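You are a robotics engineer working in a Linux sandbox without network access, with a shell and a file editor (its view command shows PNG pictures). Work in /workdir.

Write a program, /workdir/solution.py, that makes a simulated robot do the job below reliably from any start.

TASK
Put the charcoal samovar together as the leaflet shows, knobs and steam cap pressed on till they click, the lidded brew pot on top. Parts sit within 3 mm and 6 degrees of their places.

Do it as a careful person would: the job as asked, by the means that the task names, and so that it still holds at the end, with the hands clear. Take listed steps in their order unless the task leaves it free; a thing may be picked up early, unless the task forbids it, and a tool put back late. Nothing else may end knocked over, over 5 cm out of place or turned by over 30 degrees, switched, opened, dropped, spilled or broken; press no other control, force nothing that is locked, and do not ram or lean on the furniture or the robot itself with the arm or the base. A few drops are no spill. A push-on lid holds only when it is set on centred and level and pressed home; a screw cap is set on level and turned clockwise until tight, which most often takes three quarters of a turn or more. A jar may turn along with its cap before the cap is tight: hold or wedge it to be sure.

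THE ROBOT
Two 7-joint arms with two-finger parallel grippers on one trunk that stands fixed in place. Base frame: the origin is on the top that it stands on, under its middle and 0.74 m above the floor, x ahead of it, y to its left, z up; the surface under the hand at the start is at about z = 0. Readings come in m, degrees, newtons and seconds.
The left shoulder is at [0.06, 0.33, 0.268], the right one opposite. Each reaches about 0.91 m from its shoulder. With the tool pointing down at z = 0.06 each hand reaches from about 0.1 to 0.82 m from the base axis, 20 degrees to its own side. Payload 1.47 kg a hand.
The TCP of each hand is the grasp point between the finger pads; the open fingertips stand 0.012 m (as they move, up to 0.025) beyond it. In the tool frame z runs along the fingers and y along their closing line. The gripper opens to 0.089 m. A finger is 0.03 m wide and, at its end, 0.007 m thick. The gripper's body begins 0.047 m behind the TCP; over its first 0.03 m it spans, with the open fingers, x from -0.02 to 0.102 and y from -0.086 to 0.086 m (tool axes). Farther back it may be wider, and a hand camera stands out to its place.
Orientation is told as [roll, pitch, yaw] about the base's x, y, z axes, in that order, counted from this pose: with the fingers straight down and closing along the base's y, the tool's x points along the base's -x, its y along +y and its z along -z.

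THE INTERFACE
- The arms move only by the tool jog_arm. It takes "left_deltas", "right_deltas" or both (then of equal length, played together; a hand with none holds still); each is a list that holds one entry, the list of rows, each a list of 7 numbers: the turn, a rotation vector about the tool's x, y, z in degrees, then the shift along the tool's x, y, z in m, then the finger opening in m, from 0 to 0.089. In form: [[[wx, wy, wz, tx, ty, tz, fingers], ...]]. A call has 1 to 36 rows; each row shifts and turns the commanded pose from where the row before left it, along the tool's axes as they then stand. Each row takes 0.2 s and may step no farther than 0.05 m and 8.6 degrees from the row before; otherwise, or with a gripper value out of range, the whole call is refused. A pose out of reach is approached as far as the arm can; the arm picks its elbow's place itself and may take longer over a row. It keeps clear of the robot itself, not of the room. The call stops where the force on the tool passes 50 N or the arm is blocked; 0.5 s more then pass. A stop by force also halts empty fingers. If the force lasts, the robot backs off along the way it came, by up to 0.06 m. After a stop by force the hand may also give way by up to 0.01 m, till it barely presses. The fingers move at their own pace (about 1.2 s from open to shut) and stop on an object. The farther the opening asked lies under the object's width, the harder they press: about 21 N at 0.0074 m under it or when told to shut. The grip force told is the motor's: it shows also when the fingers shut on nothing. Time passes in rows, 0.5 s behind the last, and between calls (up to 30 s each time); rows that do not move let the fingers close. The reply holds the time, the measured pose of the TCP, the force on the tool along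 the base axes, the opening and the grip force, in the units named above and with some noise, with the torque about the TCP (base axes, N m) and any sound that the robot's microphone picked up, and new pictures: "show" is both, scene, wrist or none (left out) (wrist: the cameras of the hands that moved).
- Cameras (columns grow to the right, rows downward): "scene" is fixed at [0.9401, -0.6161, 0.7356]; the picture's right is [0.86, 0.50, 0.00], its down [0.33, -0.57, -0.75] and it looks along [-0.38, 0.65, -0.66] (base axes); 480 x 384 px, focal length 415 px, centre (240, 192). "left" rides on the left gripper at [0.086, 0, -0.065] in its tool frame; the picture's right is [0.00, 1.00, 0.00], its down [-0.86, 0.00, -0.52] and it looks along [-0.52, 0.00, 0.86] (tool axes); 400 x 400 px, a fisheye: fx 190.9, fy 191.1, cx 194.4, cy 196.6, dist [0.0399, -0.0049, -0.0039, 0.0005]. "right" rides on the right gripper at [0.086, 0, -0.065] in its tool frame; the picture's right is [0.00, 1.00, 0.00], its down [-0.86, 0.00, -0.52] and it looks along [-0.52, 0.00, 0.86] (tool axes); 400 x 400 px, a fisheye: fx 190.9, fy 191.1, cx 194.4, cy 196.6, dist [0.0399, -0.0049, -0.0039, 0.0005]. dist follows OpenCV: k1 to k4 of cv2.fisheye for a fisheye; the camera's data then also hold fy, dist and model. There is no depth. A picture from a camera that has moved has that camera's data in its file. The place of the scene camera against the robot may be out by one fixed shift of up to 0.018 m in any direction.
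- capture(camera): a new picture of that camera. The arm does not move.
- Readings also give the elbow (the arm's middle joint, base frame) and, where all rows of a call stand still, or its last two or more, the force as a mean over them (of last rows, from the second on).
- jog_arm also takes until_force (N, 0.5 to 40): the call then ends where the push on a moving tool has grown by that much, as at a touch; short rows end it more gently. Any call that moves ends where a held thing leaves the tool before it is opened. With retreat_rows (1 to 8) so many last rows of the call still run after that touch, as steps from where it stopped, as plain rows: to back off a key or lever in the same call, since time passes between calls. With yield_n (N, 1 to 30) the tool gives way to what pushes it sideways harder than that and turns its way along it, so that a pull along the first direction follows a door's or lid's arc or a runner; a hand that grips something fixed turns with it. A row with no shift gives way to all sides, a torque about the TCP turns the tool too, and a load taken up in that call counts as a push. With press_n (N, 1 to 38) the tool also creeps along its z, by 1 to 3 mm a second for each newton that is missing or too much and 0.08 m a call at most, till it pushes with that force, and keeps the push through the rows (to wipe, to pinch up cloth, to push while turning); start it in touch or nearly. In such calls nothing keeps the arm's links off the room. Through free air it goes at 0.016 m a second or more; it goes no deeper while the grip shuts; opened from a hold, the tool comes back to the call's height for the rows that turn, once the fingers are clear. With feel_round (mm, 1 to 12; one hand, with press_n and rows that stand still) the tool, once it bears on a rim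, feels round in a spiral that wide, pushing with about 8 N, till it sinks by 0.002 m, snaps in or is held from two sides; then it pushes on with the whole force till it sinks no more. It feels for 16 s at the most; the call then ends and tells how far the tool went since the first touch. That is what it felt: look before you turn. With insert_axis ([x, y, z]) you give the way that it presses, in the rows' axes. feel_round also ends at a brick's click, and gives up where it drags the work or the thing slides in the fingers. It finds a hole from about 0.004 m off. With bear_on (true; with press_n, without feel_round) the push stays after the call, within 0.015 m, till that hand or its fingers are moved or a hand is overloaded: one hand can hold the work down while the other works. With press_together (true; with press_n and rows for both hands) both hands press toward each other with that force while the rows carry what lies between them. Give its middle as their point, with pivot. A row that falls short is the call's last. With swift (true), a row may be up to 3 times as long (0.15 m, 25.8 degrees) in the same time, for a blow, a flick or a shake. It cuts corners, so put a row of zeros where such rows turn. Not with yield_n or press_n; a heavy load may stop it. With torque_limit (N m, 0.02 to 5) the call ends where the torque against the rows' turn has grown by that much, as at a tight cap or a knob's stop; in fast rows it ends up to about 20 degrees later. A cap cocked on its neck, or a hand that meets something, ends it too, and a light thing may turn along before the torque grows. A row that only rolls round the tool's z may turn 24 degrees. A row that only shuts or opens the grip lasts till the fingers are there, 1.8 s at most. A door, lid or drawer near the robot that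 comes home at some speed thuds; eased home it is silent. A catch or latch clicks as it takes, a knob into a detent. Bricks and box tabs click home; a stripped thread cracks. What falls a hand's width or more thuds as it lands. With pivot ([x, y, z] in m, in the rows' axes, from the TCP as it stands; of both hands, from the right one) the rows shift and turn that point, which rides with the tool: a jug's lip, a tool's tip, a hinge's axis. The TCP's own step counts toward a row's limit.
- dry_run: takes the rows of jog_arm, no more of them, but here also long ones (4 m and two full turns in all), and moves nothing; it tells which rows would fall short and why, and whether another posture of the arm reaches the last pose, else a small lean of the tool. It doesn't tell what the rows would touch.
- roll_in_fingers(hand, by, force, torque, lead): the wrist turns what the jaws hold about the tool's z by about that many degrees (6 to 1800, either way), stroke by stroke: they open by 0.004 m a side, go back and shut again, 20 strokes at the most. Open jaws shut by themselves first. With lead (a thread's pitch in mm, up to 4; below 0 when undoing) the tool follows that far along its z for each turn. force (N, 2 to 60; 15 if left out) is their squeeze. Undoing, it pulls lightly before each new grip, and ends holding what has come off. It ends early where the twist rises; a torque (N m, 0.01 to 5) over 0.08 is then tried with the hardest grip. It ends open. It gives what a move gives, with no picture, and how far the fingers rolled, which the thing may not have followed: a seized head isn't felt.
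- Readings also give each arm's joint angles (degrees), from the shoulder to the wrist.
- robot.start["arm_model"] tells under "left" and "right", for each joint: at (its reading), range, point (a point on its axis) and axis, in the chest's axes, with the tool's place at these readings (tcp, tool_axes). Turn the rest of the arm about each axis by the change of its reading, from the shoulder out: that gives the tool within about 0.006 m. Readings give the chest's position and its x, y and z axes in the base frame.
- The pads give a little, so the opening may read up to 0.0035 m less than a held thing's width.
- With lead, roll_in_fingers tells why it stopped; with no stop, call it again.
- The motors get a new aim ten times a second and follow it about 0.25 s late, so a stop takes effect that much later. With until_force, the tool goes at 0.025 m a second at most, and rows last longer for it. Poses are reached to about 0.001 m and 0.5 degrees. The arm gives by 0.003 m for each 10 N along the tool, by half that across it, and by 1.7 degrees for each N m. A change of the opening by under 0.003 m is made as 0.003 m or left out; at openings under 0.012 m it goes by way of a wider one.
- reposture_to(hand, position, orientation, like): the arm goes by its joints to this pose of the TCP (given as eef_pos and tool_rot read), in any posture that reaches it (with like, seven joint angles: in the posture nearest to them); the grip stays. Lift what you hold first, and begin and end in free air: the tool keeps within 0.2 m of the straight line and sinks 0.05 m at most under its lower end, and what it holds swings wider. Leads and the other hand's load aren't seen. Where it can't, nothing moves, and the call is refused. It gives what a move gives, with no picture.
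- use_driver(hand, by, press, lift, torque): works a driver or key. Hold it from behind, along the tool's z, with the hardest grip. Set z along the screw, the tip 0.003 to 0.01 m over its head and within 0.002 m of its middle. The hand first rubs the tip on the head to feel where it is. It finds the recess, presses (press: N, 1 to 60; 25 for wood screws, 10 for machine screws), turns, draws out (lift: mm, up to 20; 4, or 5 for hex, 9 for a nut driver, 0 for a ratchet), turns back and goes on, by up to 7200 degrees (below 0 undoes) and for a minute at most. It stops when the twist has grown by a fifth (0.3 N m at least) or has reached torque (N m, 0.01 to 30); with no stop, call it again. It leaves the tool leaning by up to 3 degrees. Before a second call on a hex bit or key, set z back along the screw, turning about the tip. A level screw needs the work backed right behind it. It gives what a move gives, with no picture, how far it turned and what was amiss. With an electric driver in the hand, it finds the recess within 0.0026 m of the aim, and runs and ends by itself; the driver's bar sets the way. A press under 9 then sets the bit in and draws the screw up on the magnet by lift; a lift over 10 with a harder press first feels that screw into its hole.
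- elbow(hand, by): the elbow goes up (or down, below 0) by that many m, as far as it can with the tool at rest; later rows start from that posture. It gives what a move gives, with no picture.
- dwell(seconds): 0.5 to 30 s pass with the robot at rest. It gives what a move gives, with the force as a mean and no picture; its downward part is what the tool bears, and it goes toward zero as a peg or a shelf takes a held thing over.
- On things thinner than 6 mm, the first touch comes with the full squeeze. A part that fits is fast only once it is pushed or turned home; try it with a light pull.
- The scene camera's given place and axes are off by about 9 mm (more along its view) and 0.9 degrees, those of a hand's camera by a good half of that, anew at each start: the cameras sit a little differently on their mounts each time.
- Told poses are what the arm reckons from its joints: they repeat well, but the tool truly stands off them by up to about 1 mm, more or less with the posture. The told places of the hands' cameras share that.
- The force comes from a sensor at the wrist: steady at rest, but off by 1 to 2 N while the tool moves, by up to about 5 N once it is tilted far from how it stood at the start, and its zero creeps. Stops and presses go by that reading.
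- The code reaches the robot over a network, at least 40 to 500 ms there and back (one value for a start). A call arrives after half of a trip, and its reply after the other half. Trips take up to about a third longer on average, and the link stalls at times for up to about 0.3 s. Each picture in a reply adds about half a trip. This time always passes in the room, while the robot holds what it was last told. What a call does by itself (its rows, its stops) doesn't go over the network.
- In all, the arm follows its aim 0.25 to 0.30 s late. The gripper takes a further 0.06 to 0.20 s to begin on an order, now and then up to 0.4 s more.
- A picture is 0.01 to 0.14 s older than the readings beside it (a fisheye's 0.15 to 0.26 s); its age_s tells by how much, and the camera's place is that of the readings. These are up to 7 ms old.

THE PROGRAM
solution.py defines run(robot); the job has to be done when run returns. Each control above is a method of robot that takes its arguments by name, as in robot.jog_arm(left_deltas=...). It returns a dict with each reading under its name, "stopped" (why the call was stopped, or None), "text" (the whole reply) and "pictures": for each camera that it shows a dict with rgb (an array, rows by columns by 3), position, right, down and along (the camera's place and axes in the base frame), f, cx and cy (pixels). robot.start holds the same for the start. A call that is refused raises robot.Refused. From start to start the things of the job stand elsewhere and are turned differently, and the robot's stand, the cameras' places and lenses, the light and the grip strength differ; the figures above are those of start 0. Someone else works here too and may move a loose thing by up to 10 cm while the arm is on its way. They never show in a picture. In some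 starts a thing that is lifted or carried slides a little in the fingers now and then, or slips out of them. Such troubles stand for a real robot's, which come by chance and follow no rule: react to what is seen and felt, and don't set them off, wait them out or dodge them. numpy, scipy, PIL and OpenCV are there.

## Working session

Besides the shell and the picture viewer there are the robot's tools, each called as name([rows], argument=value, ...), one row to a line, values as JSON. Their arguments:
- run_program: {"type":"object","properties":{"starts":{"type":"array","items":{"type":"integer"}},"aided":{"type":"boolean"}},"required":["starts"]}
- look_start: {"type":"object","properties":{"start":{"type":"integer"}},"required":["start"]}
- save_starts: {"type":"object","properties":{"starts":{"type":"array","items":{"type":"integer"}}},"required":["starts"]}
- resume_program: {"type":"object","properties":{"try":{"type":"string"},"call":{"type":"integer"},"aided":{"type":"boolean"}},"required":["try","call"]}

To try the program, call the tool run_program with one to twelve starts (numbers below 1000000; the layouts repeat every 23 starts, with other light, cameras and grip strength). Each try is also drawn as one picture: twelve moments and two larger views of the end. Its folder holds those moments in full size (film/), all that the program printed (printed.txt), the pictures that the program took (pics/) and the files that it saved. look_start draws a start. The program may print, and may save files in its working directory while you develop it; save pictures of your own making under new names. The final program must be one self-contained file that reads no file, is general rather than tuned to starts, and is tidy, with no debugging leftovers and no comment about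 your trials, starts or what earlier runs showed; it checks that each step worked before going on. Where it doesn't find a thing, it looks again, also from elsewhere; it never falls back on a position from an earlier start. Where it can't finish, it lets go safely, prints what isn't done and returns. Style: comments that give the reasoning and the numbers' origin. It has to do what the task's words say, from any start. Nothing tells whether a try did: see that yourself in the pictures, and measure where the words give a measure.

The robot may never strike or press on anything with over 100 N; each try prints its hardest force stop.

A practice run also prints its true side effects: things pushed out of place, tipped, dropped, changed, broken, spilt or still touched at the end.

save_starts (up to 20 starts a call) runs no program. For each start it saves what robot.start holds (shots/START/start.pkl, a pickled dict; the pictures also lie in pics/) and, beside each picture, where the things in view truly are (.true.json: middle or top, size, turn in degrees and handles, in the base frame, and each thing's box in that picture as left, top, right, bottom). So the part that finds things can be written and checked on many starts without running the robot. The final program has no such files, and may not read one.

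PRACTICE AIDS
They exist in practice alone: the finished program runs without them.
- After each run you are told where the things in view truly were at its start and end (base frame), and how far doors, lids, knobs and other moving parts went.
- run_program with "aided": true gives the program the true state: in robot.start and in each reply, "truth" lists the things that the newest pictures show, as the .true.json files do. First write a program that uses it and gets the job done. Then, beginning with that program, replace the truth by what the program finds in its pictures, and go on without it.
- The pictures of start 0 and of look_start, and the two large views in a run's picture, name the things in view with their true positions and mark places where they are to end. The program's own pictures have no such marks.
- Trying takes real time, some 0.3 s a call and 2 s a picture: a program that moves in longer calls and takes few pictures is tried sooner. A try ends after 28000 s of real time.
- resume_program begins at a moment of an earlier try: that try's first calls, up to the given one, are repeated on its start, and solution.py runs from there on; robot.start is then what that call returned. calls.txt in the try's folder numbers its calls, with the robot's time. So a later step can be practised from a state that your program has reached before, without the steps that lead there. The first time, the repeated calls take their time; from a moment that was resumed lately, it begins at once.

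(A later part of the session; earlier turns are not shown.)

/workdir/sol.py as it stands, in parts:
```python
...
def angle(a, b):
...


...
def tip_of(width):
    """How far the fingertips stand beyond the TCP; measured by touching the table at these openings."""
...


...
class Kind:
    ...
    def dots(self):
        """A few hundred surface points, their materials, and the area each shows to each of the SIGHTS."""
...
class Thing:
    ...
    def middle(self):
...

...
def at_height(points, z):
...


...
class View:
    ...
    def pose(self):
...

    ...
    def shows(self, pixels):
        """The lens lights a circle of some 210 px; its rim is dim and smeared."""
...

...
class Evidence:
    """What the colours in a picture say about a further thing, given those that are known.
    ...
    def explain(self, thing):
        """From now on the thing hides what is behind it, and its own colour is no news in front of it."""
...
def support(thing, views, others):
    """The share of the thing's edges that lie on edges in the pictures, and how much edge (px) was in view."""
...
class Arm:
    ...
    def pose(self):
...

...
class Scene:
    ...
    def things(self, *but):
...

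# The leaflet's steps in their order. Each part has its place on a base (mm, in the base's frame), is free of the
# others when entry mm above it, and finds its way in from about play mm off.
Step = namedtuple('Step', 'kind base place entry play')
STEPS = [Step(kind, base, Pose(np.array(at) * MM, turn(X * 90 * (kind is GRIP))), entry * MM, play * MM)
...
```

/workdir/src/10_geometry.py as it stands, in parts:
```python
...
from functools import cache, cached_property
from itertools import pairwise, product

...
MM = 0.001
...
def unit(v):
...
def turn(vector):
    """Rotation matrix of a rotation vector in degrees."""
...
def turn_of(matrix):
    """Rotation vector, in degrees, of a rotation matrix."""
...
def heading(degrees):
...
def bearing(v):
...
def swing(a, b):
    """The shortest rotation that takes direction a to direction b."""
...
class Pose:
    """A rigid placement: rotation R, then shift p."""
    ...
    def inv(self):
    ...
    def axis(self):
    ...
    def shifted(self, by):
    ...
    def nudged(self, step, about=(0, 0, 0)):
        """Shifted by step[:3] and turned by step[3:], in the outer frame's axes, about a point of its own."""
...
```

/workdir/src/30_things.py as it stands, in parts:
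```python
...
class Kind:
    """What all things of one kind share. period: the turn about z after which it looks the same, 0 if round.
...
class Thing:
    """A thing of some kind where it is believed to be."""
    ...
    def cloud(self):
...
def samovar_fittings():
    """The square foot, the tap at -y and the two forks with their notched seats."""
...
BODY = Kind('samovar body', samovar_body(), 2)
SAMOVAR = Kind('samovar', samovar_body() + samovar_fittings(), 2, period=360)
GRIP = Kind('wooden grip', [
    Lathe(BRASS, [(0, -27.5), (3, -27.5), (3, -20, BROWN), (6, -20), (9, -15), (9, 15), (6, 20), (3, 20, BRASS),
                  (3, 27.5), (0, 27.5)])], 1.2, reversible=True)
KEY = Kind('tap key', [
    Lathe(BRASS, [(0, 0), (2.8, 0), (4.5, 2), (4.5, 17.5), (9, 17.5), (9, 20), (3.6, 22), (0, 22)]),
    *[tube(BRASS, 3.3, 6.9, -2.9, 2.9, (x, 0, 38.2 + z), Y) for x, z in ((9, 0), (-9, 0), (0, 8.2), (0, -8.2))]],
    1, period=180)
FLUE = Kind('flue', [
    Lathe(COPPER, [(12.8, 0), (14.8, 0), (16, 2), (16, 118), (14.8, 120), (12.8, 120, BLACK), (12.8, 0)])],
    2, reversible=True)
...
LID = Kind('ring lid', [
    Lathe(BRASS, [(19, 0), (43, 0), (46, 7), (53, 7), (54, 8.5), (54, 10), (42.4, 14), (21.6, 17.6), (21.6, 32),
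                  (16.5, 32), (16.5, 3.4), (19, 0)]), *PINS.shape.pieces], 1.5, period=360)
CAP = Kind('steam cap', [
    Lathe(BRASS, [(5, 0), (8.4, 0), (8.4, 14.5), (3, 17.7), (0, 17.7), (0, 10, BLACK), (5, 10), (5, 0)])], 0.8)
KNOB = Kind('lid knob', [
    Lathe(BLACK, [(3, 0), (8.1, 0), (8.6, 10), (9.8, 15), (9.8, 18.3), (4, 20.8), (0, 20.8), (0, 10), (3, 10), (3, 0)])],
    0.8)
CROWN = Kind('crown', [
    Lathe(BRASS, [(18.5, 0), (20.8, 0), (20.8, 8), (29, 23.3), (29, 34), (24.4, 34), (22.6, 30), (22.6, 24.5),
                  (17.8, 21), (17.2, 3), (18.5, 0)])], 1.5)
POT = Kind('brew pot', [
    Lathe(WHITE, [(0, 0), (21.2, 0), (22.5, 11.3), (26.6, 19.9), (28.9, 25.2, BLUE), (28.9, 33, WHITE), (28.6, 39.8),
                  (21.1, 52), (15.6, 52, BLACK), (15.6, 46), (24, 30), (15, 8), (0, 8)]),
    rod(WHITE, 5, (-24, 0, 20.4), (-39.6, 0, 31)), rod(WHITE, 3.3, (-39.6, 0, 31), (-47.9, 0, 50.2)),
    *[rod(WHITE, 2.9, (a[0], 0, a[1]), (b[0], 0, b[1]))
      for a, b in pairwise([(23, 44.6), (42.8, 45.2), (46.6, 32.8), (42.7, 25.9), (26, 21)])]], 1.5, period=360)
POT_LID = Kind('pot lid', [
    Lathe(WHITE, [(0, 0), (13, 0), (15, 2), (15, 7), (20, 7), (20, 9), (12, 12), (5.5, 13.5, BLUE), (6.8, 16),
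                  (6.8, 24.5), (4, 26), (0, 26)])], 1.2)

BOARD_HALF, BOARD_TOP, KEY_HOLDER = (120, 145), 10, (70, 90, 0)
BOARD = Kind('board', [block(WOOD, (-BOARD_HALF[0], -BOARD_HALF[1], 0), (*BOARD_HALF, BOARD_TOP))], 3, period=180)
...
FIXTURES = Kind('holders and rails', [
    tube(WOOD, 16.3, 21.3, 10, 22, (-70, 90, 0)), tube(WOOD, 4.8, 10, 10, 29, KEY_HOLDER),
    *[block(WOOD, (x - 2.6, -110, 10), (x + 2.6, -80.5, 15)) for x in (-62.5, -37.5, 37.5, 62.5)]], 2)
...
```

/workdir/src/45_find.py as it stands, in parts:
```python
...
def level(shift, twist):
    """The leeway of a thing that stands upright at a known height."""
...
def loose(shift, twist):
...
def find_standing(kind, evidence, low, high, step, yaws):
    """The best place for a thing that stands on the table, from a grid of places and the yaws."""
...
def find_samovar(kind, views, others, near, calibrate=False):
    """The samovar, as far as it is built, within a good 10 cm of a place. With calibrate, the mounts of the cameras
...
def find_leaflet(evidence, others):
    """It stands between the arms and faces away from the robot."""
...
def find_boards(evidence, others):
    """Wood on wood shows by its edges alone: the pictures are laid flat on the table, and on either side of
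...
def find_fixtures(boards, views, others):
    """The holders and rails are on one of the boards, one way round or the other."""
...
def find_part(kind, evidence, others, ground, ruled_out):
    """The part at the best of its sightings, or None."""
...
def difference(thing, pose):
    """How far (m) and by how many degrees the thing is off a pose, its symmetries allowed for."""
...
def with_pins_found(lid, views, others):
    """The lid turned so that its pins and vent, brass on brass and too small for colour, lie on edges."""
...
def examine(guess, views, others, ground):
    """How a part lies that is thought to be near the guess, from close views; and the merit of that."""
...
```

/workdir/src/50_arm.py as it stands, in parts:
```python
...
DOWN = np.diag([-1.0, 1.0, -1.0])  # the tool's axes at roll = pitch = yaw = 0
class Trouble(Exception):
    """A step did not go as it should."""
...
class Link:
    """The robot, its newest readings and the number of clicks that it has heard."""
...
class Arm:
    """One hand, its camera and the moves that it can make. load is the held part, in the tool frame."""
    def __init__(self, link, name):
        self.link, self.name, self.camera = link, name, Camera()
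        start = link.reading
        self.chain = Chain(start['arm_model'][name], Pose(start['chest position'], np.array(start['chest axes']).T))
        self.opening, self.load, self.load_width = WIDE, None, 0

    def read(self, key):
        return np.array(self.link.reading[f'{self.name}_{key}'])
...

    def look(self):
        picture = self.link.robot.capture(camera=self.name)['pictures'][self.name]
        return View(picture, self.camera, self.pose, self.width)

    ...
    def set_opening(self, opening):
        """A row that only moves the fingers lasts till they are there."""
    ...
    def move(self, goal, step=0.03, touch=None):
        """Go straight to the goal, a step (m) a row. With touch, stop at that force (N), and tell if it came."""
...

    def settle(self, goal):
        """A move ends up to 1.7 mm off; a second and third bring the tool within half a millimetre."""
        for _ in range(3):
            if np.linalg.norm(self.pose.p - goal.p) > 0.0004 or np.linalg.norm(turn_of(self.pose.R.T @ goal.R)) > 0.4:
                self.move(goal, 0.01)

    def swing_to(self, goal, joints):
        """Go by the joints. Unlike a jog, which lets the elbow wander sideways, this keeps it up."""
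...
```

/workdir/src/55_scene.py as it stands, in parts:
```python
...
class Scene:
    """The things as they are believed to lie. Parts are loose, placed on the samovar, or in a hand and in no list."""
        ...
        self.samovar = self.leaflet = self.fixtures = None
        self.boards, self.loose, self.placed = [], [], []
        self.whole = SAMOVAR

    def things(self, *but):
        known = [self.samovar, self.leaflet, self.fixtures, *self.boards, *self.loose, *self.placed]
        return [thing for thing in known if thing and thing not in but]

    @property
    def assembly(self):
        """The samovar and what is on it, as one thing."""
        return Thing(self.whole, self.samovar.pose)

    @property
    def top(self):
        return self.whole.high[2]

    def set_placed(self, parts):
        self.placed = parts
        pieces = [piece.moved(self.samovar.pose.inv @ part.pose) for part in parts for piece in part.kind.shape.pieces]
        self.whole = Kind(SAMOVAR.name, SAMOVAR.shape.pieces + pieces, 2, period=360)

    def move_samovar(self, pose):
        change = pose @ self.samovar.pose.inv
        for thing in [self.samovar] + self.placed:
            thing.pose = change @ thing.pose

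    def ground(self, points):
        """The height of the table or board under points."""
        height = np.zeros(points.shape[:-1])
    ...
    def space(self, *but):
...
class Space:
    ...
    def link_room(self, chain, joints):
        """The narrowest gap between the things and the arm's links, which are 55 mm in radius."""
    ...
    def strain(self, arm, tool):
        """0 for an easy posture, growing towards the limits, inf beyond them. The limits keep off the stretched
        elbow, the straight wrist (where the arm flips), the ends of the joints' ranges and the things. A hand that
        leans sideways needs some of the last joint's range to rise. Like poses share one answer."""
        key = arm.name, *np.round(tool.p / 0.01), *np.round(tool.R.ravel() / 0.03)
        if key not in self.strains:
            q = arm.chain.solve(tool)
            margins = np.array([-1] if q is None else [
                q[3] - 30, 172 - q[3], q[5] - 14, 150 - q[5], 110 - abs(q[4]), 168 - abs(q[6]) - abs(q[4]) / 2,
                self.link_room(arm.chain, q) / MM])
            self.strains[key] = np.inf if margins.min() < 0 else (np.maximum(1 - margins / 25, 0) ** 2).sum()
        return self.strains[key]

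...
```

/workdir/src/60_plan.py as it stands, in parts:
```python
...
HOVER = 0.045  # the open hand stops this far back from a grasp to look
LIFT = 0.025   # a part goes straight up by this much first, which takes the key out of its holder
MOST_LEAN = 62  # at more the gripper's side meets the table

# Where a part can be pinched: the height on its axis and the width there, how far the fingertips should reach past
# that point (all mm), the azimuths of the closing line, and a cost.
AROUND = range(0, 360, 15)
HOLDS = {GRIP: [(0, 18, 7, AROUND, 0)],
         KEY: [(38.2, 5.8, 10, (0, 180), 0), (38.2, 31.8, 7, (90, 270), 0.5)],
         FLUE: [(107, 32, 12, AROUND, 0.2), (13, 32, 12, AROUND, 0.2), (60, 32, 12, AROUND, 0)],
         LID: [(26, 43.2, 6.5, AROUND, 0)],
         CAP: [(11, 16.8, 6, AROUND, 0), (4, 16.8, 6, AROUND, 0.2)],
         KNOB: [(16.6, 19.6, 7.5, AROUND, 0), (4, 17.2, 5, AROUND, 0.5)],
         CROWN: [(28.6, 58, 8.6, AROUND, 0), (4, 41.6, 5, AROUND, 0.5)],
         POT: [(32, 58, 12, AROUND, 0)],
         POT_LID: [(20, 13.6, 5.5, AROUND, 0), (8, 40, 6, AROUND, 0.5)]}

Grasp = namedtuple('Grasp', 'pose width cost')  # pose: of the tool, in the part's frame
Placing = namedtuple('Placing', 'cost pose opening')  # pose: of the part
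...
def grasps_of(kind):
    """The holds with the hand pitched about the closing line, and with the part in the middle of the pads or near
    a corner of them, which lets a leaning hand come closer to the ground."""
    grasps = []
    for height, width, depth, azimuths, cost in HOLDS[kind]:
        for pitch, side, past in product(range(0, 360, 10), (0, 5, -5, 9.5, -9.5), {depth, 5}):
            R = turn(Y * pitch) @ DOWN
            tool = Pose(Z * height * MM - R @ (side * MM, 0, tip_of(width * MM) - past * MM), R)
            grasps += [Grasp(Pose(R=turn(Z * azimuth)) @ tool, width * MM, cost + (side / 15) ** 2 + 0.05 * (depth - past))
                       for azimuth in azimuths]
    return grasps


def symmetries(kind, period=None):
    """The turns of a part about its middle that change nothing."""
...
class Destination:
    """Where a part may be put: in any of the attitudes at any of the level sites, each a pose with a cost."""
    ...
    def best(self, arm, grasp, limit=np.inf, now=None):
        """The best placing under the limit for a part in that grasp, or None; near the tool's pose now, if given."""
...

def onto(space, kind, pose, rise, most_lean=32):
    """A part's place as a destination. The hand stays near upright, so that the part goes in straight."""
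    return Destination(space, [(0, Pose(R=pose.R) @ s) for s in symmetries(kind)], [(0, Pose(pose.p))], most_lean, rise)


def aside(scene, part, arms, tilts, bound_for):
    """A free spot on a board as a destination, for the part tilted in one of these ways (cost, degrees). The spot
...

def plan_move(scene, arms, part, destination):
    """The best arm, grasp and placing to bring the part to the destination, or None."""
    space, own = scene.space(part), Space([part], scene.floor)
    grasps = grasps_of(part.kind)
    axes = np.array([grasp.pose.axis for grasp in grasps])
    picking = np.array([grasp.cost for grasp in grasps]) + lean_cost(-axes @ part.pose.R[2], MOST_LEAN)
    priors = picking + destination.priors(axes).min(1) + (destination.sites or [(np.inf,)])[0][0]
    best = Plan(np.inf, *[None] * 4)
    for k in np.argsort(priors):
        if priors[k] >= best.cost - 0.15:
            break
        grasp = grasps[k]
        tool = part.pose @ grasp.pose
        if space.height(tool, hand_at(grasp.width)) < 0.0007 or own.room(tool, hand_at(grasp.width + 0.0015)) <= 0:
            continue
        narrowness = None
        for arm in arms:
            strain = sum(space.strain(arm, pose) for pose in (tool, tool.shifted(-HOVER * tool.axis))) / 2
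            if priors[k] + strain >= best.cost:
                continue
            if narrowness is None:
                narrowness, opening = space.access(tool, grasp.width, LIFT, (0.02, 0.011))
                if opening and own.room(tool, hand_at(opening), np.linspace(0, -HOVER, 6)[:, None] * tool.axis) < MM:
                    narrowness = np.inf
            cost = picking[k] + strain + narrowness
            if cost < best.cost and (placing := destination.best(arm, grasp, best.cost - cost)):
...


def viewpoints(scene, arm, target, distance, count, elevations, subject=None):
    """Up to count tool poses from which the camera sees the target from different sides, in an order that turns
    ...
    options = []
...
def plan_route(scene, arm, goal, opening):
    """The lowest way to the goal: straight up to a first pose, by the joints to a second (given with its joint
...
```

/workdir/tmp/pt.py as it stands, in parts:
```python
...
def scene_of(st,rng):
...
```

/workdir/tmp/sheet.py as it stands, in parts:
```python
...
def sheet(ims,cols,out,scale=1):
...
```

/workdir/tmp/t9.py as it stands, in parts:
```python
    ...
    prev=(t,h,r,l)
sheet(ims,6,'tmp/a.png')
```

```bash
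cd /workdir && cat > tmp/q2.py <<'E'
from pt import *
ims=[]
def top(sc,n=500):
    im=np.full((n,n,3),255,np.uint8)
    def to(p): return np.column_stack([(0.45-p[:,1])/0.9*n,(0.95-p[:,0])/0.9*n])
    for t in sc.things():
        col={GRIP:(200,0,0),KEY:(0,160,0),KNOB:(0,0,0),CAP:(0,0,255)}.get(t.kind,(150,150,150))
        dots(im,to(t.cloud),col)
    return im
for st in map(int,sys.argv[1:]):
    rng=np.random.default_rng(st); sc=scene_of(st,rng); im=top(sc); cv2.putText(im,str(st),(5,20),0,.7,(0,0,0),2); ims.append(im)
    print(st,[(t.kind.name,t.middle.round(3),round(angle(t.pose.axis,Z))) for t in sc.loose if t.kind in(GRIP,KEY,CAP,KNOB)])
sheet(ims,3,'tmp/a.png')
E
./py tmp/q2.py 5 7 9 13 15 16 18 0 12
```

```text
5 [('tap key', array([ 0.63, -0.34,  0.04]), 0), ('wooden grip', array([ 0.55, -0.22,  0.02]), 90), ('wooden grip', array([ 0.43, -0.19,  0.02]), 90), ('lid knob', array([ 0.55, -0.07,  0.01]), 160), ('lid knob', array([ 0.49, -0.3 ,  0.02]), 0), ('steam cap', array([ 0.41, -0.34,  0.02]), 0)]
7 [('tap key', array([ 0.72, -0.28,  0.01]), 106), ('wooden grip', array([ 0.69, -0.17,  0.01]), 90), ('wooden grip', array([ 0.31, -0.25,  0.01]), 90), ('lid knob', array([ 0.68, -0.43,  0.02]), 0), ('lid knob', array([ 0.49, -0.24,  0.02]), 0), ('steam cap', array([ 0.44, -0.31,  0.02]), 0)]
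9 [('tap key', array([ 0.44, -0.24,  0.04]), 0), ('wooden grip', array([ 0.57, -0.3 ,  0.02]), 90), ('wooden grip', array([ 0.61, -0.43,  0.02]), 90), ('lid knob', array([ 0.52, -0.38,  0.02]), 0), ('lid knob', array([ 0.65, -0.17,  0.01]), 97), ('steam cap', array([ 0.41, -0.3 ,  0.01]), 0)]
13 [('tap key', array([ 0.64, -0.32,  0.04]), 0), ('wooden grip', array([ 0.7 , -0.29,  0.01]), 90), ('wooden grip', array([ 0.49, -0.22,  0.02]), 90), ('lid knob', array([ 0.55, -0.21,  0.02]), 0), ('lid knob', array([ 0.43, -0.23,  0.02]), 0), ('steam cap', array([ 0.62, -0.24,  0.02]), 0)]
15 [('tap key', array([ 0.57, -0.27,  0.04]), 0), ('wooden grip', array([ 0.57, -0.21,  0.02]), 90), ('wooden grip', array([ 0.38, -0.38,  0.01]), 90), ('lid knob', array([ 0.51, -0.41,  0.02]), 0), ('lid knob', array([ 0.69, -0.38,  0.02]), 0), ('steam cap', array([ 0.42, -0.27,  0.02]), 0)]
16 [('tap key', array([ 0.57, -0.41,  0.04]), 0), ('wooden grip', array([ 0.63, -0.49,  0.02]), 90), ('wooden grip', array([ 0.6 , -0.27,  0.02]), 90), ('lid knob', array([ 0.4 , -0.33,  0.01]), 84), ('lid knob', array([ 0.56, -0.22,  0.01]), 180), ('steam cap', array([ 0.51, -0.34,  0.02]), 0)]
18 [('tap key', array([ 0.47, -0.26,  0.04]), 0), ('wooden grip', array([ 0.66, -0.3 ,  0.02]), 90), ('wooden grip', array([ 0.57, -0.37,  0.02]), 90), ('lid knob', array([ 0.72, -0.43,  0.01]), 84), ('lid knob', array([ 0.47, -0.15,  0.02]), 0), ('steam cap', array([ 0.6 , -0.26,  0.02]), 0)]
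0 [('tap key', array([ 0.57, -0.39,  0.04]), 0), ('wooden grip', array([ 0.56, -0.26,  0.02]), 90), ('wooden grip', array([ 0.48, -0.22,  0.02]), 90), ('lid knob', array([ 0.7 , -0.21,  0.01]), 81), ('lid knob', array([ 0.43, -0.33,  0.02]), 0), ('steam cap', array([ 0.61, -0.36,  0.02]), 0)]
12 [('tap key', array([ 0.67, -0.26,  0.04]), 0), ('wooden grip', array([ 0.41, -0.2 ,  0.02]), 90), ('wooden grip', array([ 0.53, -0.33,  0.02]), 90), ('lid knob', array([ 0.48, -0.19,  0.02]), 0), ('lid knob', array([ 0.62, -0.09,  0.01]), 82), ('steam cap', array([ 0.51, -0.12,  0.02]), 0)]
```

View /workdir/tmp/a.png

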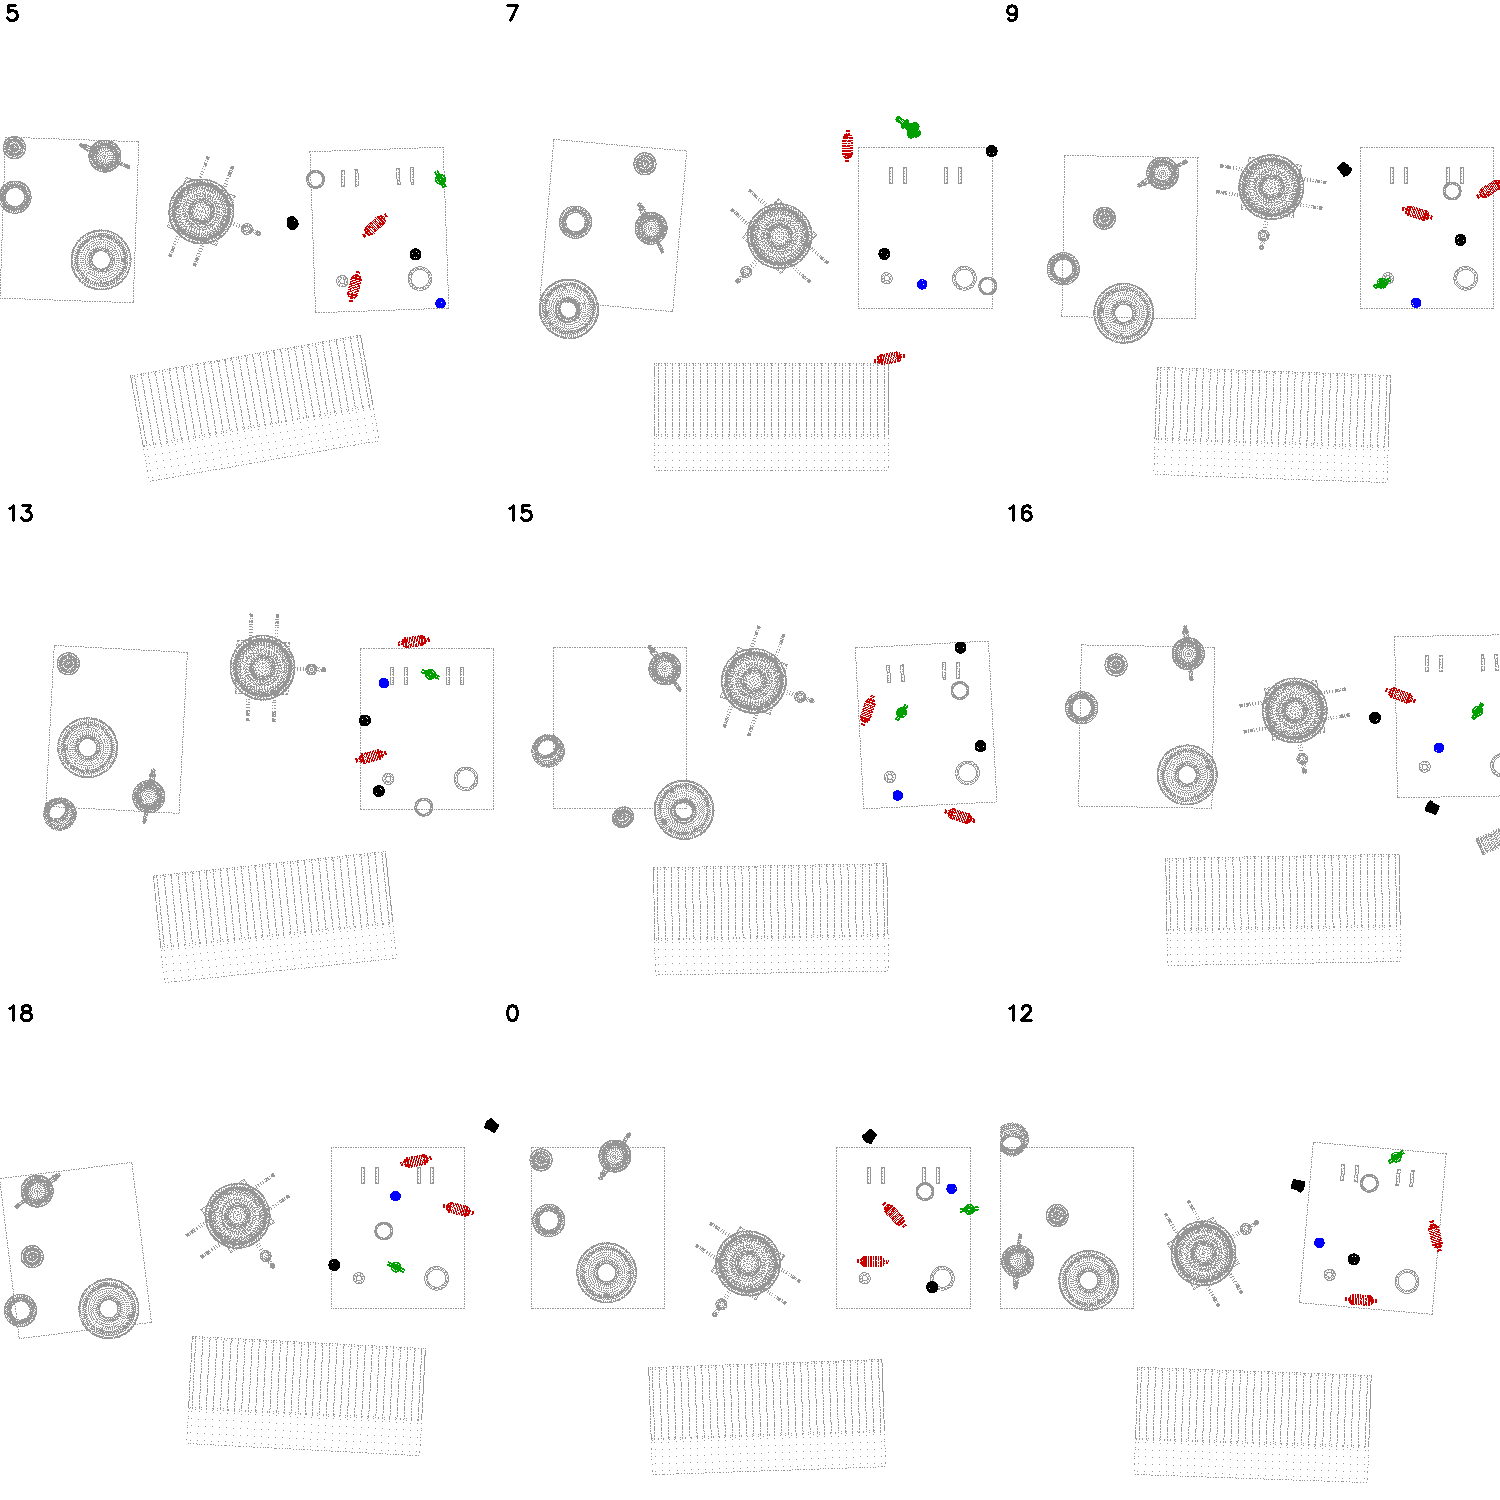

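```bash
cd /workdir && df -h . | tail -1; ls runs/012_start0/pics | head -8; ls runs/012_start0/pics | wc -l; head -5 runs/012_start0/calls.txt | cut -c1-250; du -sh runs; python3 - <<'E'
import re
def sub(f,a,b):
    s=open(f).read(); assert s.count(a)==1,(f,a,s.count(a)); open(f,'w').write(s.replace(a,b))
f='src/60_plan.py'
s=open(f).read()
a=s.index('# Where a part can be pinched'); b=s.index("Grasp = namedtuple")
s=s[:a]+'''# Where a part can be pinched: the height on its axis and the width there, how far the fingertips should reach past
# that point (all mm), the directions of the closing line, and a cost. Holds by the ends are for tight places.
AROUND = [heading(azimuth) for azimuth in range(0, 360, 15)]
HOLDS = {GRIP: [(0, 18, 7, AROUND, 0), (0, 55, 7, (Z, -Z), 1.5)],
         KEY: [(38.2, 5.8, 10, (Y, -Y), 0), (38.2, 31.8, 7, (X, -X), 0.5)],
         FLUE: [(107, 32, 12, AROUND, 0.2), (13, 32, 12, AROUND, 0.2), (60, 32, 12, AROUND, 0)],
         LID: [(26, 43.2, 6.5, AROUND, 0)],
         CAP: [(11, 16.8, 6, AROUND, 0), (4, 16.8, 6, AROUND, 0.2), (8.85, 17.7, 6, (Z, -Z), 1)],
         KNOB: [(16.6, 19.6, 7.5, AROUND, 0), (4, 17.2, 5, AROUND, 0.5), (10.4, 20.8, 6, (Z, -Z), 1)],
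         CROWN: [(28.6, 58, 8.6, AROUND, 0), (4, 41.6, 5, AROUND, 0.5), (17, 34, 12, (Z, -Z), 1)],
         POT: [(32, 58, 12, AROUND, 0)],
         POT_LID: [(20, 13.6, 5.5, AROUND, 0), (8, 40, 6, AROUND, 0.5)]}

'''+s[b:]
open(f,'w').write(s)
sub(f,"for height, width, depth, azimuths, cost in HOLDS[kind]:","for height, width, depth, lines, cost in HOLDS[kind]:\n        frames = [Pose(Z * height * MM, swing(Y, line)) for line in lines]")
sub(f,'''            tool = Pose(Z * height * MM - R @ (side * MM, 0, tip_of(width * MM) - past * MM), R)
            grasps += [Grasp(Pose(R=turn(Z * azimuth)) @ tool, width * MM, cost + (side / 15) ** 2 + 0.05 * (depth - past))
                       for azimuth in azimuths]''','''            tool = Pose(-R @ (side * MM, 0, tip_of(width * MM) - past * MM), R)
            grasps += [Grasp(frame @ tool, width * MM, cost + (side / 15) ** 2 + 0.05 * (depth - past)) for frame in frames]''')
sub(f,"LIFT, (0.02, 0.011))","LIFT, (0.02, 0.011, 0.006))")
sub(f,'''def onto(space, kind, pose, rise, most_lean=32):
    """A part's place as a destination. The hand stays near upright, so that the part goes in straight."""
    return Destination(space, [(0, Pose(R=pose.R) @ s) for s in symmetries(kind)], [(0, Pose(pose.p))], most_lean, rise)
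''','''def onto(scene, part, seat):
    """A part's seat as a destination. The part comes in from above all that is built, and the hand stays near
    upright. The key alone, which hardly stands by itself, may be brought straight from lying with a leaning hand."""
    kind = part.kind
    rise = scene.top + 0.02 - Thing(kind, seat).cloud[:, 2].min()
    return Destination(scene.space(part), [(0, Pose(R=seat.R) @ s) for s in symmetries(kind)], [(0, Pose(seat.p))],
                       MOST_LEAN if kind is KEY else 32, rise)
''')
sub(f,'''def plan_move(''','''def resting_places(scene, arms, part, bound_for):
    """Where a part can be put to be taken anew, the more useful first: the right way up, else on its side.
    A squat part may be let go somewhat tilted, by 0.4 of the angle at which it would topple."""
    kind = part.kind
    if kind not in (GRIP, KEY):
        foot = kind.cloud[kind.cloud[:, 2] < 0.2 * MM, 0].max()
        yield aside(scene, part, arms, [(0, 0), (0.5, 0.4 * bearing((kind.middle[2], foot)))], bound_for)
    if kind is KEY or abs(part.pose.axis[2]) < 0.7 or part.pose.axis[2] < 0 and not kind.reversible:
        yield aside(scene, part, arms, [(0, 90 if kind.reversible else 85)] + [(0.5, 120)] * (kind in (KNOB, CAP)), bound_for)


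def plan_move(''')
sub(f,'''def viewpoints(''','''def plan_press(scene, arms, part):
    """The arm and the tool pose with which the shut fingertips rest on top of a part.
    A hand that has to lean touches with the outer edge of one tip, 7 mm from the middle."""
    destination, options = onto(scene, part, part.pose), []
    for arm, lean in product(arms, range(-30, 31, 10)):
        R = turn(X * lean) @ DOWN
        contact = (0, -0.007 * np.sign(lean), tip_of(0))
        grasp = Grasp(Pose(Z * part.kind.high[2] - R @ contact, R), 0, 0)
        if placing := destination.best(arm, grasp):
            options.append((placing.cost + 0.3 * arm.parked, arm, placing.pose @ grasp.pose))
    if not options:
        raise Trouble(f'no hand can get at the {part.kind.name} to press it')
    return min(options, key=lambda option: option[0])[1:]


def viewpoints(''')
f='src/30_things.py'
sub(f,"BOARD_HALF, BOARD_TOP, KEY_HOLDER = (120, 145), 10, (70, 90, 0)","BOARD_HALF, BOARD_TOP = (120, 145), 10")
sub(f,"29, KEY_HOLDER)","29, (70, 90, 0))")
sub(f,"SAMOVAR = Kind(","FITTINGS = Kind('foot, tap and forks', samovar_fittings(), 2)\nSAMOVAR = Kind(")
f='src/55_scene.py'
sub(f,"self.link_room(arm.chain, q) / MM])","self.link_room(arm.chain, q) / MM, 220 + arm.chain.side * tool.p[1] / MM])")
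sub(f,'''the ends of the joints' ranges and the things. A hand that
        leans sideways needs some of the last joint's range to rise. Like poses share one answer.''','''the ends of the joints' ranges, the things and the parked
        hand. A hand that leans sideways needs some of the last joint's range to rise. Like poses share one answer.''')
f='src/50_arm.py'
sub(f,"self.opening, self.load, self.load_width = WIDE, None, 0\n","self.opening, self.load, self.load_width = WIDE, None, 0\n        self.berth = Pose([0.3, self.chain.side * 0.47, 0.33], turn(Z * 180) @ DOWN)  # beside the leaflet, out of the way\n")
sub(f,'''    def look(self):''','''    @property
    def parked(self):
        return np.linalg.norm(self.pose.p - self.berth.p) < 0.02

    @property
    def held(self):
        """The load in the base frame."""
        return Thing(self.load.kind, self.pose @ self.load.pose)

    @property
    def grasp(self):
        return Grasp(self.load.pose.inv, round(self.load_width, 4), 0)

    def look(self):''')
f='src/45_find.py'
s=open(f).read()
s+='''

def find_load(held, view, others):
    """Where a part sits in the fingers. The pads fix it along the closing line, but it may have slid and turned
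    in their plane; a slide is believed only if it fits clearly better."""
    tool = view.tool
    leeway = np.array([0.002, 0.0003, 0.002, 0.5, 4, 3 * (held.kind.period == 360)])
    options = []
    for sink, twist in product((0, 0.005), (0, -9, 9)):
        slid = tool @ (tool.inv @ held.pose).nudged(np.r_[-sink * tool.R[2] * (1, 0, 1), 0, twist, 0],
                                                    held.pose.inv(tool(Z * 0.015)))
        part = fit(Thing(held.kind, slid), [view], others, leeway, axes=tool.R)
        options.append((support(part, [view], others)[0] - 0.06 * bool(sink or twist), part))
    return max(options, key=lambda option: option[0])[::-1]
'''
open(f,'w').write(s)
E
cat > src/70_job.py <<'E'
# ---------------------------------------------------------------- the job

# The leaflet's steps in their order. Each part has its place on a base (mm, in the base's frame), is free of the
# others when entry mm above it, and finds its way in from about play mm off.
Step = namedtuple('Step', 'kind base place entry play')
STEPS = [Step(kind, base, Pose(np.array(at) * MM, turn(X * 90 * (kind is GRIP))), entry * MM, play * MM)
         for kind, base, at, entry, play in [
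             (GRIP, SAMOVAR, (88, 0, 125.6), 13, 2), (GRIP, SAMOVAR, (-88, 0, 125.6), 13, 2),
             (KEY, SAMOVAR, (0, -88, 72.5), 18, 2.5), (FLUE, SAMOVAR, (0, 0, 66.4), 15, 3), (LID, SAMOVAR, (0, 0, 143), 43, 3),
             (CAP, LID, (0, 40, 13.5), 8, 1.5), (KNOB, LID, (40, 0, 14), 7.5, 1.5), (KNOB, LID, (-40, 0, 14), 7.5, 1.5),
             (CROWN, LID, (0, 0, 32), 11, 2.5), (POT, CROWN, (0, 0, 24), 10, 2.5), (POT_LID, POT, (0, 0, 45), 7, 2)]]
SEARCH_ORDER = LID, FLUE, POT, CROWN, POT_LID, KEY, GRIP, KNOB, CAP  # large and plain ones first

SEEN = 0.35  # a thing that is there has about 0.6 of its edges borne out, one that is not about 0.2
TOUCH = 3    # N, just over the noise of the force reading while the tool moves
BUMP = 7     # N, on ways that should be free


class Job:
    """Finds the things, and takes the steps one by one, each till it is seen or felt to have worked."""

    def __init__(self, robot):
        self.link, self.scene = Link(robot), Scene()
        self.arms = [Arm(self.link, name) for name in ('left', 'right')]
        self.surveys, self.silent = 0, []

    def seat_of(self, step):
        base = next(thing for thing in [self.scene.samovar] + self.scene.placed if thing.kind is step.base)
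        return base.pose @ step.place

    # ------------------------------------------------------------ getting about

    def go(self, arm, goal, opening):
        up, down, joints = plan_route(self.scene, arm, goal, opening)
        arm.creep(up, 0.03, 2 * BUMP)
        if not arm.load:
            arm.set_opening(opening)
        arm.swing_to(down, joints)
        arm.creep(goal, 0.01, BUMP)

    def park(self, arms):
        for arm in arms:
            if not arm.parked:
                self.go(arm, arm.berth, WIDE)

    def travel(self, arm, goal, opening=WIDE):
        """Only one arm is over the table at a time."""
        self.park([other for other in self.arms if other is not arm])
        self.go(arm, goal, opening)

    # ------------------------------------------------------------ looking

    def look_at(self, target, distance, count, elevations, subject=None, arms=None):
        """Pictures of the target from several sides, by an empty hand: best the one that is out, else the nearer."""
        arms = sorted((arm for arm in arms or self.arms if not arm.load),
                      key=lambda arm: np.linalg.norm(arm.chain.shoulder - target) + 0.1 * arm.parked)
        for arm in arms:
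            poses = viewpoints(self.scene, arm, target, distance, count, elevations, subject)
            if len(poses) >= (2 if arm is arms[-1] else count):
                views = []
                for pose in poses:
                    self.travel(arm, pose)
                    views.append(arm.look())
                return views
        raise Trouble('no hand finds room to look from')

    def survey(self, arm):
        """Pictures of that arm's half of the table; each survey is taken from other places."""
        self.surveys += 1
        shift = 0.06 * heading(110 * self.surveys) * (self.surveys > 2)
        return self.look_at(np.array([0.52, arm.chain.side * 0.27, 0]) + shift, 0.325, 6, (63, 75), arms=[arm])

    def calibrate(self, arm):
        """Finds the samovar and corrects the mount of that hand's camera on it. Gives a survey by that hand."""
        for _ in range(3):
            arm.camera.mount = Pose()
            wide = self.survey(arm)
            body = find_standing(BODY, [Evidence(view, []) for view in wide], (0.3, -0.3), (0.8, 0.3), 0.02, [0])
            self.scene.samovar = self.scene.samovar or Thing(SAMOVAR, body.pose)
            self.scene.move_samovar(Pose(body.pose.p, self.scene.samovar.pose.R))
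            near = self.look_at(body.pose.p + 0.11 * Z, 0.2, 5, (50, 75), self.scene.samovar, [arm])
            samovar = find_samovar(SAMOVAR, near, [], body.pose.p, calibrate=True)
            samovar = fit(samovar, near + wide, [], level(0.003, 2), (4, 3, 2, 2, 1.5, 1.5), calibrate=True)
            if min(support(samovar, [view], [])[0] for view in near) > SEEN and self.bears_out(samovar, near, []) > 0.45:
                self.scene.move_samovar(samovar.pose)
                return wide
        raise Trouble('the samovar is not found')

    def take_bearings(self):
        scene = self.scene
        views = [view for arm in self.arms for view in self.calibrate(arm)]
        evidence = [Evidence(view, scene.things()) for view in views]
        scene.leaflet = find_leaflet(evidence, scene.things())
        for e in evidence:
            e.explain(scene.leaflet)
        scene.boards = find_boards(evidence, scene.things())
        scene.fixtures = find_fixtures(scene.boards, views, scene.things())
        self.find_parts(evidence)

    def find_parts(self, evidence):
        """Looks for all parts that are not on the samovar yet."""
        scene = self.scene
        scene.loose = []
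        for step in sorted(STEPS[len(scene.placed):], key=lambda step: SEARCH_ORDER.index(step.kind)):
            if part := find_part(step.kind, evidence, scene.things(), scene.ground, []):
                scene.loose.append(part)
                for e in evidence:
                    e.explain(part)

    @staticmethod
    def bears_out(samovar, views, others):
        """The support for the samovar's place and, by its fittings, for its turn; 1 if too little of it shows."""
        parts = (samovar, others), (Thing(FITTINGS, samovar.pose), others + [samovar])
        shares = [support(thing, views, hiders) for thing, hiders in parts]
        return min([1] + [share for share, length in shares if length > 150])

    def track_samovar(self, views, others):
        """Follows small shifts of the samovar, which slides at a light push. Tells if it is still there."""
        samovar = fit(self.scene.assembly, views, others, level(0.003, 2), (6, 4, 3, 2, 1.5))
        if self.bears_out(samovar, views, others) < SEEN:
            return False
        self.scene.move_samovar(samovar.pose)
        return True

    def refind_samovar(self):
        scene = self.scene
        for distance in (0.28, 0.34):
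            views = self.look_at(scene.samovar.pose.p + Z * scene.top / 2, distance, 3, (58, 70), scene.samovar)
            others = scene.things(scene.samovar, *scene.placed)
            samovar = find_samovar(scene.whole, views, others, scene.samovar.pose.p)
            if self.bears_out(samovar, views, others) > SEEN:
                return scene.move_samovar(samovar.pose)
        raise Trouble('the samovar is not found again')

    def seek(self, kind, near, views, ruled_out):
        """A part of that kind that is not known yet: in these views, else on a new survey of the table."""
        scene = self.scene
        for arm in [None] + sorted(self.arms, key=lambda arm: np.linalg.norm(arm.chain.shoulder - near)):
            views = views + self.survey(arm) if arm else views
            evidence = [Evidence(view, scene.things()) for view in views]
            if views and (part := find_part(kind, evidence, scene.things(), scene.ground, ruled_out)):
                scene.loose.append(part)
                return part
        raise Trouble(f'the {kind.name} is not found')

    def locate(self, kind, near):
        """The loose part of that kind which is nearest to a place, as close pictures show it."""
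        scene, ruled_out = self.scene, []
        known = [part for part in scene.loose if part.kind is kind]
        part = min(known, key=lambda p: np.linalg.norm(p.middle - near)) if known else self.seek(kind, near, [], [])
        for _ in range(4):
            views = self.look_at(part.middle, 0.13 + kind.radius, 3, (58, 45, 72), part)
            if self.bears_out(scene.assembly, views, scene.things(scene.samovar, *scene.placed)) < 0.7 * SEEN:
                self.refind_samovar()
            found, value = examine(part, views, scene.things(part), scene.ground)
            if value > SEEN:
                part.pose = found.pose
                return part
            scene.loose.remove(part)
            ruled_out.append(part.middle)
            part = self.seek(kind, part.middle, views, ruled_out)
        raise Trouble(f'the {kind.name} is not where it seemed to be')

    def check_load(self, arm, view):
        held, share = find_load(arm.held, view, self.scene.things())
        if share > 0.7 * SEEN:
            arm.load = Thing(held.kind, view.tool.inv @ held.pose)

    # ------------------------------------------------------------ taking and putting

    def take(self, part, plan):
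        arm, grasp, others = plan.arm, plan.grasp, self.scene.things(part)
        tool = part.pose @ grasp.pose
        self.travel(arm, tool.shifted(-HOVER * tool.axis), plan.opening)
        view = arm.look()
        seen = fit(part, [view], others, level(0.0015, 2), (3, 2, 1.5))
        share, length = support(seen, [view], others)
        if length > 20 and share < 0.7 * SEEN:
            raise Trouble(f'the {part.kind.name} has moved')
        part.pose = seen.pose
        tool = part.pose @ grasp.pose
        arm.settle(tool.shifted(-HOVER * tool.axis))
        try:
            arm.creep(tool, 0.004, 5)
            arm.settle(tool)
            arm.set_opening(0)
            if abs(arm.width - grasp.width) > 0.0035:
                raise Trouble(f'the fingers did not close on the {part.kind.name} as they should')
        except Trouble:
            arm.let_go(plan.opening)
            raise
        # The pads have drawn the part to their middle; across them it is where it lay.
        load = grasp.pose.inv.shifted((tool.p - arm.pose.p) @ tool.R * (1, 0, 1))
        arm.load, arm.load_width = Thing(part.kind, load), arm.width
        self.scene.loose.remove(part)
        arm.move(arm.pose.shifted(Z * LIFT), 0.008)

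    def release(self, arm, opening):
        part = arm.held
        self.scene.loose.append(part)
        arm.let_go(opening)
        return part

    @staticmethod
    def aim(arm, destination, now=None):
        """The tool's pose and the opening for putting the load there, as it now sits in the fingers."""
        placing = destination.best(arm, arm.grasp, now=now)
        if not placing:
            raise Trouble(f'the {arm.load.kind.name} cannot be put down the way it is held')
        return placing.pose @ arm.grasp.pose, placing.opening

    def put_aside(self, arm, destination):
        tool, _ = self.aim(arm, destination)
        self.travel(arm, tool.shifted(Z * (destination.rise + 0.01)))
        self.check_load(arm, arm.look())
        tool, opening = self.aim(arm, destination, arm.pose)
        arm.settle(tool.shifted(Z * destination.rise))
        arm.move(tool.shifted(-Z * 0.008), 0.002, TOUCH)
        self.release(arm, opening)

    def line_up(self, arm, step):
        """Brings the load close over its seat, guided by pictures that show both. Gives the aim."""
        scene, tool = self.scene, None

        def aim(now):
            destination = onto(scene, arm.load, self.seat_of(step))
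            return *self.aim(arm, destination, now), destination.rise

        for _ in range(4):
            tool, _, rise = aim(tool)
            self.travel(arm, tool.shifted(Z * rise))
            view = arm.look()
            self.check_load(arm, view)
            if not self.track_samovar([view], [arm.held]):
                self.refind_samovar()
                continue
            tool = aim(tool)[0]
            arm.creep(tool.shifted(Z * rise), 0.01, BUMP)
            arm.creep(tool.shifted(Z * (step.entry + 0.006)), 0.004, TOUCH + 1)
            view = arm.look()
            self.check_load(arm, view)
            if self.track_samovar([view], [arm.held]):
                return aim(tool)[:2]
        raise Trouble(f'the {step.kind.name} could not be lined up')

    @staticmethod
    def feel_in(arm, tool, step):
        """Lowers the load till it is home, with the tool at that pose. Where it lands on a rim, it hops round
        the aim: feeling sideways would drag the samovar along. 8 N is the most that does not slide a part."""
        for hop in [0 * X] + [ring * step.play * heading(yaw + 30 * ring) for ring in (1, 2) for yaw in range(0, 360, 60)]:
            over = tool.shifted(hop + Z * (step.entry + 0.004))
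            if hop.any():
                arm.move(Pose(at_height(arm.pose.p, over.p[2]), over.R), 0.005)
            arm.settle(over)
            for force in (TOUCH, 8):
                if not arm.move(tool.shifted(hop - Z * 0.005), 0.002, force):
                    raise Trouble(f'the {step.kind.name} met no seat')
                gap = arm.pose.p[2] - tool.p[2]
                if gap < 0.0025:
                    return
                if gap > step.entry - 0.003:
                    break
        raise Trouble(f'the {step.kind.name} does not go in')

    def sits(self, part, step):
        """The task allows 3 mm and 6 degrees; the rest is for the error of the measurement."""
        shift, tilt = difference(part, self.seat_of(step))
        return shift < 0.0025 and tilt < 4.5

    def confirm(self, part, step):
        scene, kind = self.scene, step.kind
        views = self.look_at(part.middle, 0.13 + kind.radius, 2 + (kind is LID), (45, 58, 35), part)
        if not self.track_samovar(views, [part]):
            self.refind_samovar()
        others = scene.things(part)
        found = fit(Thing(kind, self.seat_of(step)), views, others, loose(0.002, 3), (5, 4, 3, 2, 1.5))
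        if kind is LID:
            found = fit(with_pins_found(found, views, others), views, others, loose(0.001, 2), (2, 1.5))
        if support(found, views, others)[0] < SEEN or not self.sits(found, step):
            raise Trouble(f'the {kind.name} does not sit right')
        part.pose = found.pose

    def press(self, part, step, clicks):
        """A part slides in the fingers long before it clicks, so it is pressed with the shut fingertips, harder and
        harder up to the 35 N that such a fit may take. clicks is the count from before the part was set on."""
        part.pose = self.seat_of(step)
        arm, tool = plan_press(self.scene, self.arms, part)
        self.travel(arm, tool.shifted(Z * 0.02), 0)
        arm.settle(tool.shifted(Z * 0.02))
        try:
            if not arm.move(tool.shifted(-Z * 0.005), 0.002, TOUCH) or abs(arm.pose.p[2] - tool.p[2]) > 0.003:
                raise Trouble(f'the {part.kind.name} is not felt on its seat')
            for force in (15, 28, 40, 40):
                if self.link.clicks == clicks:
                    arm.move(tool.shifted(-Z * 0.025), 0.001, force)
        finally:
            arm.move(tool.shifted(Z * 0.02), 0.005)
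        if self.link.clicks == clicks:
            self.silent.append(part.kind.name)

    # ------------------------------------------------------------ one step

    def choose(self, part, step, patience):
        """What to move and how: the part to its seat if that is easy, else to where it is better to take, else
        a neighbour out of its way. Gives the part, the plan, and the destination unless it is the seat."""
        scene, seat, fallback = self.scene, self.seat_of(step), None
        for destination in chain([None], resting_places(scene, self.arms, part, seat.p)):
            if plan := plan_move(scene, self.arms, part, destination or onto(scene, part, seat)):
                if plan.cost < 3 - patience:
                    return part, plan, destination
                fallback = fallback or (part, plan, destination)
        if fallback:
            return fallback
        for other in sorted(scene.loose, key=lambda other: np.linalg.norm(other.middle - part.middle))[1:3]:
            other = self.locate(other.kind, other.middle)
            for destination in resting_places(scene, self.arms, other, seat.p):
                if plan := plan_move(scene, self.arms, other, destination):
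                    return other, plan, destination
        raise Trouble(f'no hand can get at the {part.kind.name}')

    def advance(self, step, attempt):
        """Moves one part; tells if that finished the step."""
        clicks = self.link.clicks
        part = self.locate(step.kind, self.seat_of(step).p)
        if not self.sits(part, step):
            part, plan, destination = self.choose(part, step, 0.8 - attempt)
            self.take(part, plan)
            if destination:
                self.put_aside(plan.arm, destination)
                return False
            tool, opening = self.line_up(plan.arm, step)
            self.feel_in(plan.arm, tool, step)
            part = self.release(plan.arm, opening)
            if step.kind not in (CAP, KNOB):
                self.confirm(part, step)
        if step.kind in (CAP, KNOB):
            self.press(part, step, clicks)
        # A seated part is level at its seat's height; its place and turn count as they were seen.
        seat = self.seat_of(step)
        yaw = (bearing(seat.R.T @ part.pose.R[:, 0]) + 90) % 180 - 90 if step.kind.period else 0
        part.pose = Pose(at_height(part.middle, seat.p[2]), turn(Z * yaw) @ seat.R)
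        self.scene.loose.remove(part)
        self.scene.set_placed(self.scene.placed + [part])
        return True

    def free_hands(self):
        """A part that was lost is looked for under the hand; one that is still held is put down."""
        scene = self.scene
        for arm in self.arms:
            if arm.load and not arm.gripping:
                part = arm.held
                scene.loose.append(Thing(part.kind, part.pose.shifted(-Z * (part.cloud[:, 2] - scene.ground(part.cloud)).min())))
                arm.load = None
            if arm.load:
                for destination in resting_places(scene, [arm], arm.held, scene.samovar.pose.p):
                    if destination.best(arm, arm.grasp):
                        self.put_aside(arm, destination)
                        break
                else:
                    raise Trouble(f'there is no place to put the {arm.load.kind.name} down')

    def do(self, step):
        for attempt in range(10):
            try:
                self.free_hands()
                if self.advance(step, attempt):
                    return
            except Trouble as trouble:
                print(f'Trying again: {trouble}.')
        raise Trouble(f'the {step.kind.name} could not be put in its place')


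def run(robot):
    job = Job(robot)
    try:
        job.take_bearings()
        for step in STEPS:
            job.do(step)
    except Trouble as trouble:
        print(f'Giving up: {trouble}. Not in place:', ', '.join(step.kind.name for step in STEPS[len(job.scene.placed):]))
    if job.silent:
        print('Pressed without a click:', ', '.join(job.silent))
    try:
        job.free_hands()
        job.park(job.arms)
    except Trouble as trouble:
        print(f'The hands are not clear: {trouble}.')
E
python3 - <<'E'
def sub(f,a,b):
    s=open(f).read(); assert s.count(a)==1,(f,a,s.count(a)); open(f,'w').write(s.replace(a,b))
sub('src/10_geometry.py','from itertools import pairwise, product','from itertools import chain, pairwise, product')
f='src/50_arm.py'
sub(f,'''    def settle(self, goal):
        """A move ends up to 1.7 mm off; a second and third bring the tool within half a millimetre."""
        for _ in range(3):
            if np.linalg.norm(self.pose.p - goal.p) > 0.0004 or np.linalg.norm(turn_of(self.pose.R.T @ goal.R)) > 0.4:
                self.move(goal, 0.01)
''','''    def off(self, goal):
        """How far the tool is from the goal, in mm or degrees, whichever is more."""
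        return max(np.linalg.norm(self.pose.p - goal.p) / MM, np.linalg.norm(turn_of(self.pose.R.T @ goal.R)))

    def creep(self, goal, step, force):
        """Go a way that should be free, and back off if it is not."""
        start = self.pose
        if self.off(goal) > 1.5 and self.move(goal, step, force):
            self.move(self.pose.shifted(0.01 * unit(start.p - goal.p)))
            raise Trouble(f'the {self.name} hand met something on its way')

    def settle(self, goal):
        """A move ends up to 1.7 mm off; a second and third bring the tool within half a millimetre."""
        for _ in range(3):
            if self.off(goal) > 0.4:
                self.move(goal, 0.01)

    def let_go(self, opening):
        """Open, and draw back along the fingers."""
        self.load = None
        self.set_opening(opening)
        self.move(self.pose.shifted(-HOVER * self.pose.axis), 0.008)
''')
E
sed -i 's/\bchain, space = arm.chain, scene.space()/chain, space = arm.chain, scene.space()/' src/60_plan.py; grep -n "\bchain\b" src/*.py | grep -v "arm.chain\|self.chain" 
```

```text
/dev/vda        252G  2.8G   79G   4% /
000_left.json
000_left.png
000_right.json
000_right.png
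000_scene.json
000_scene.png
006_left.json
006_left.png
112
1 5.6 s jog_arm
2 11.3 s jog_arm
3 16.1 s jog_arm
4 16.2 s capture
5 19.6 s jog_arm
894M	runs
src/10_geometry.py:4:from itertools import chain, pairwise, product
src/55_scene.py:89:    def link_room(self, chain, joints):
src/55_scene.py:92:        for a, b in pairwise(chain.forward(joints)[1][[0, 2, 3, 4, 6]]):
src/60_plan.py:241:        low, needed = chain.solve(pose), space.room(pose, hand, most=0.002)
src/60_plan.py:242:        inward, back = unit(at_height(chain.shoulder - pose.p, 0)), -at_height(pose.axis, 0)
src/60_plan.py:245:            q = chain.solve(pose.shifted(shift))
src/60_plan.py:252:        tool, hand = chain.forward(q)[0], hands[1]
src/60_plan.py:258:        return space.height(tool, hand) > 0.015 and space.room(tool, hand, most=0.02) == 0.02 and space.link_room(chain, q) > 0
src/70_job.py:307:        for destination in chain([None], resting_places(scene, self.arms, part, seat.p)):
```

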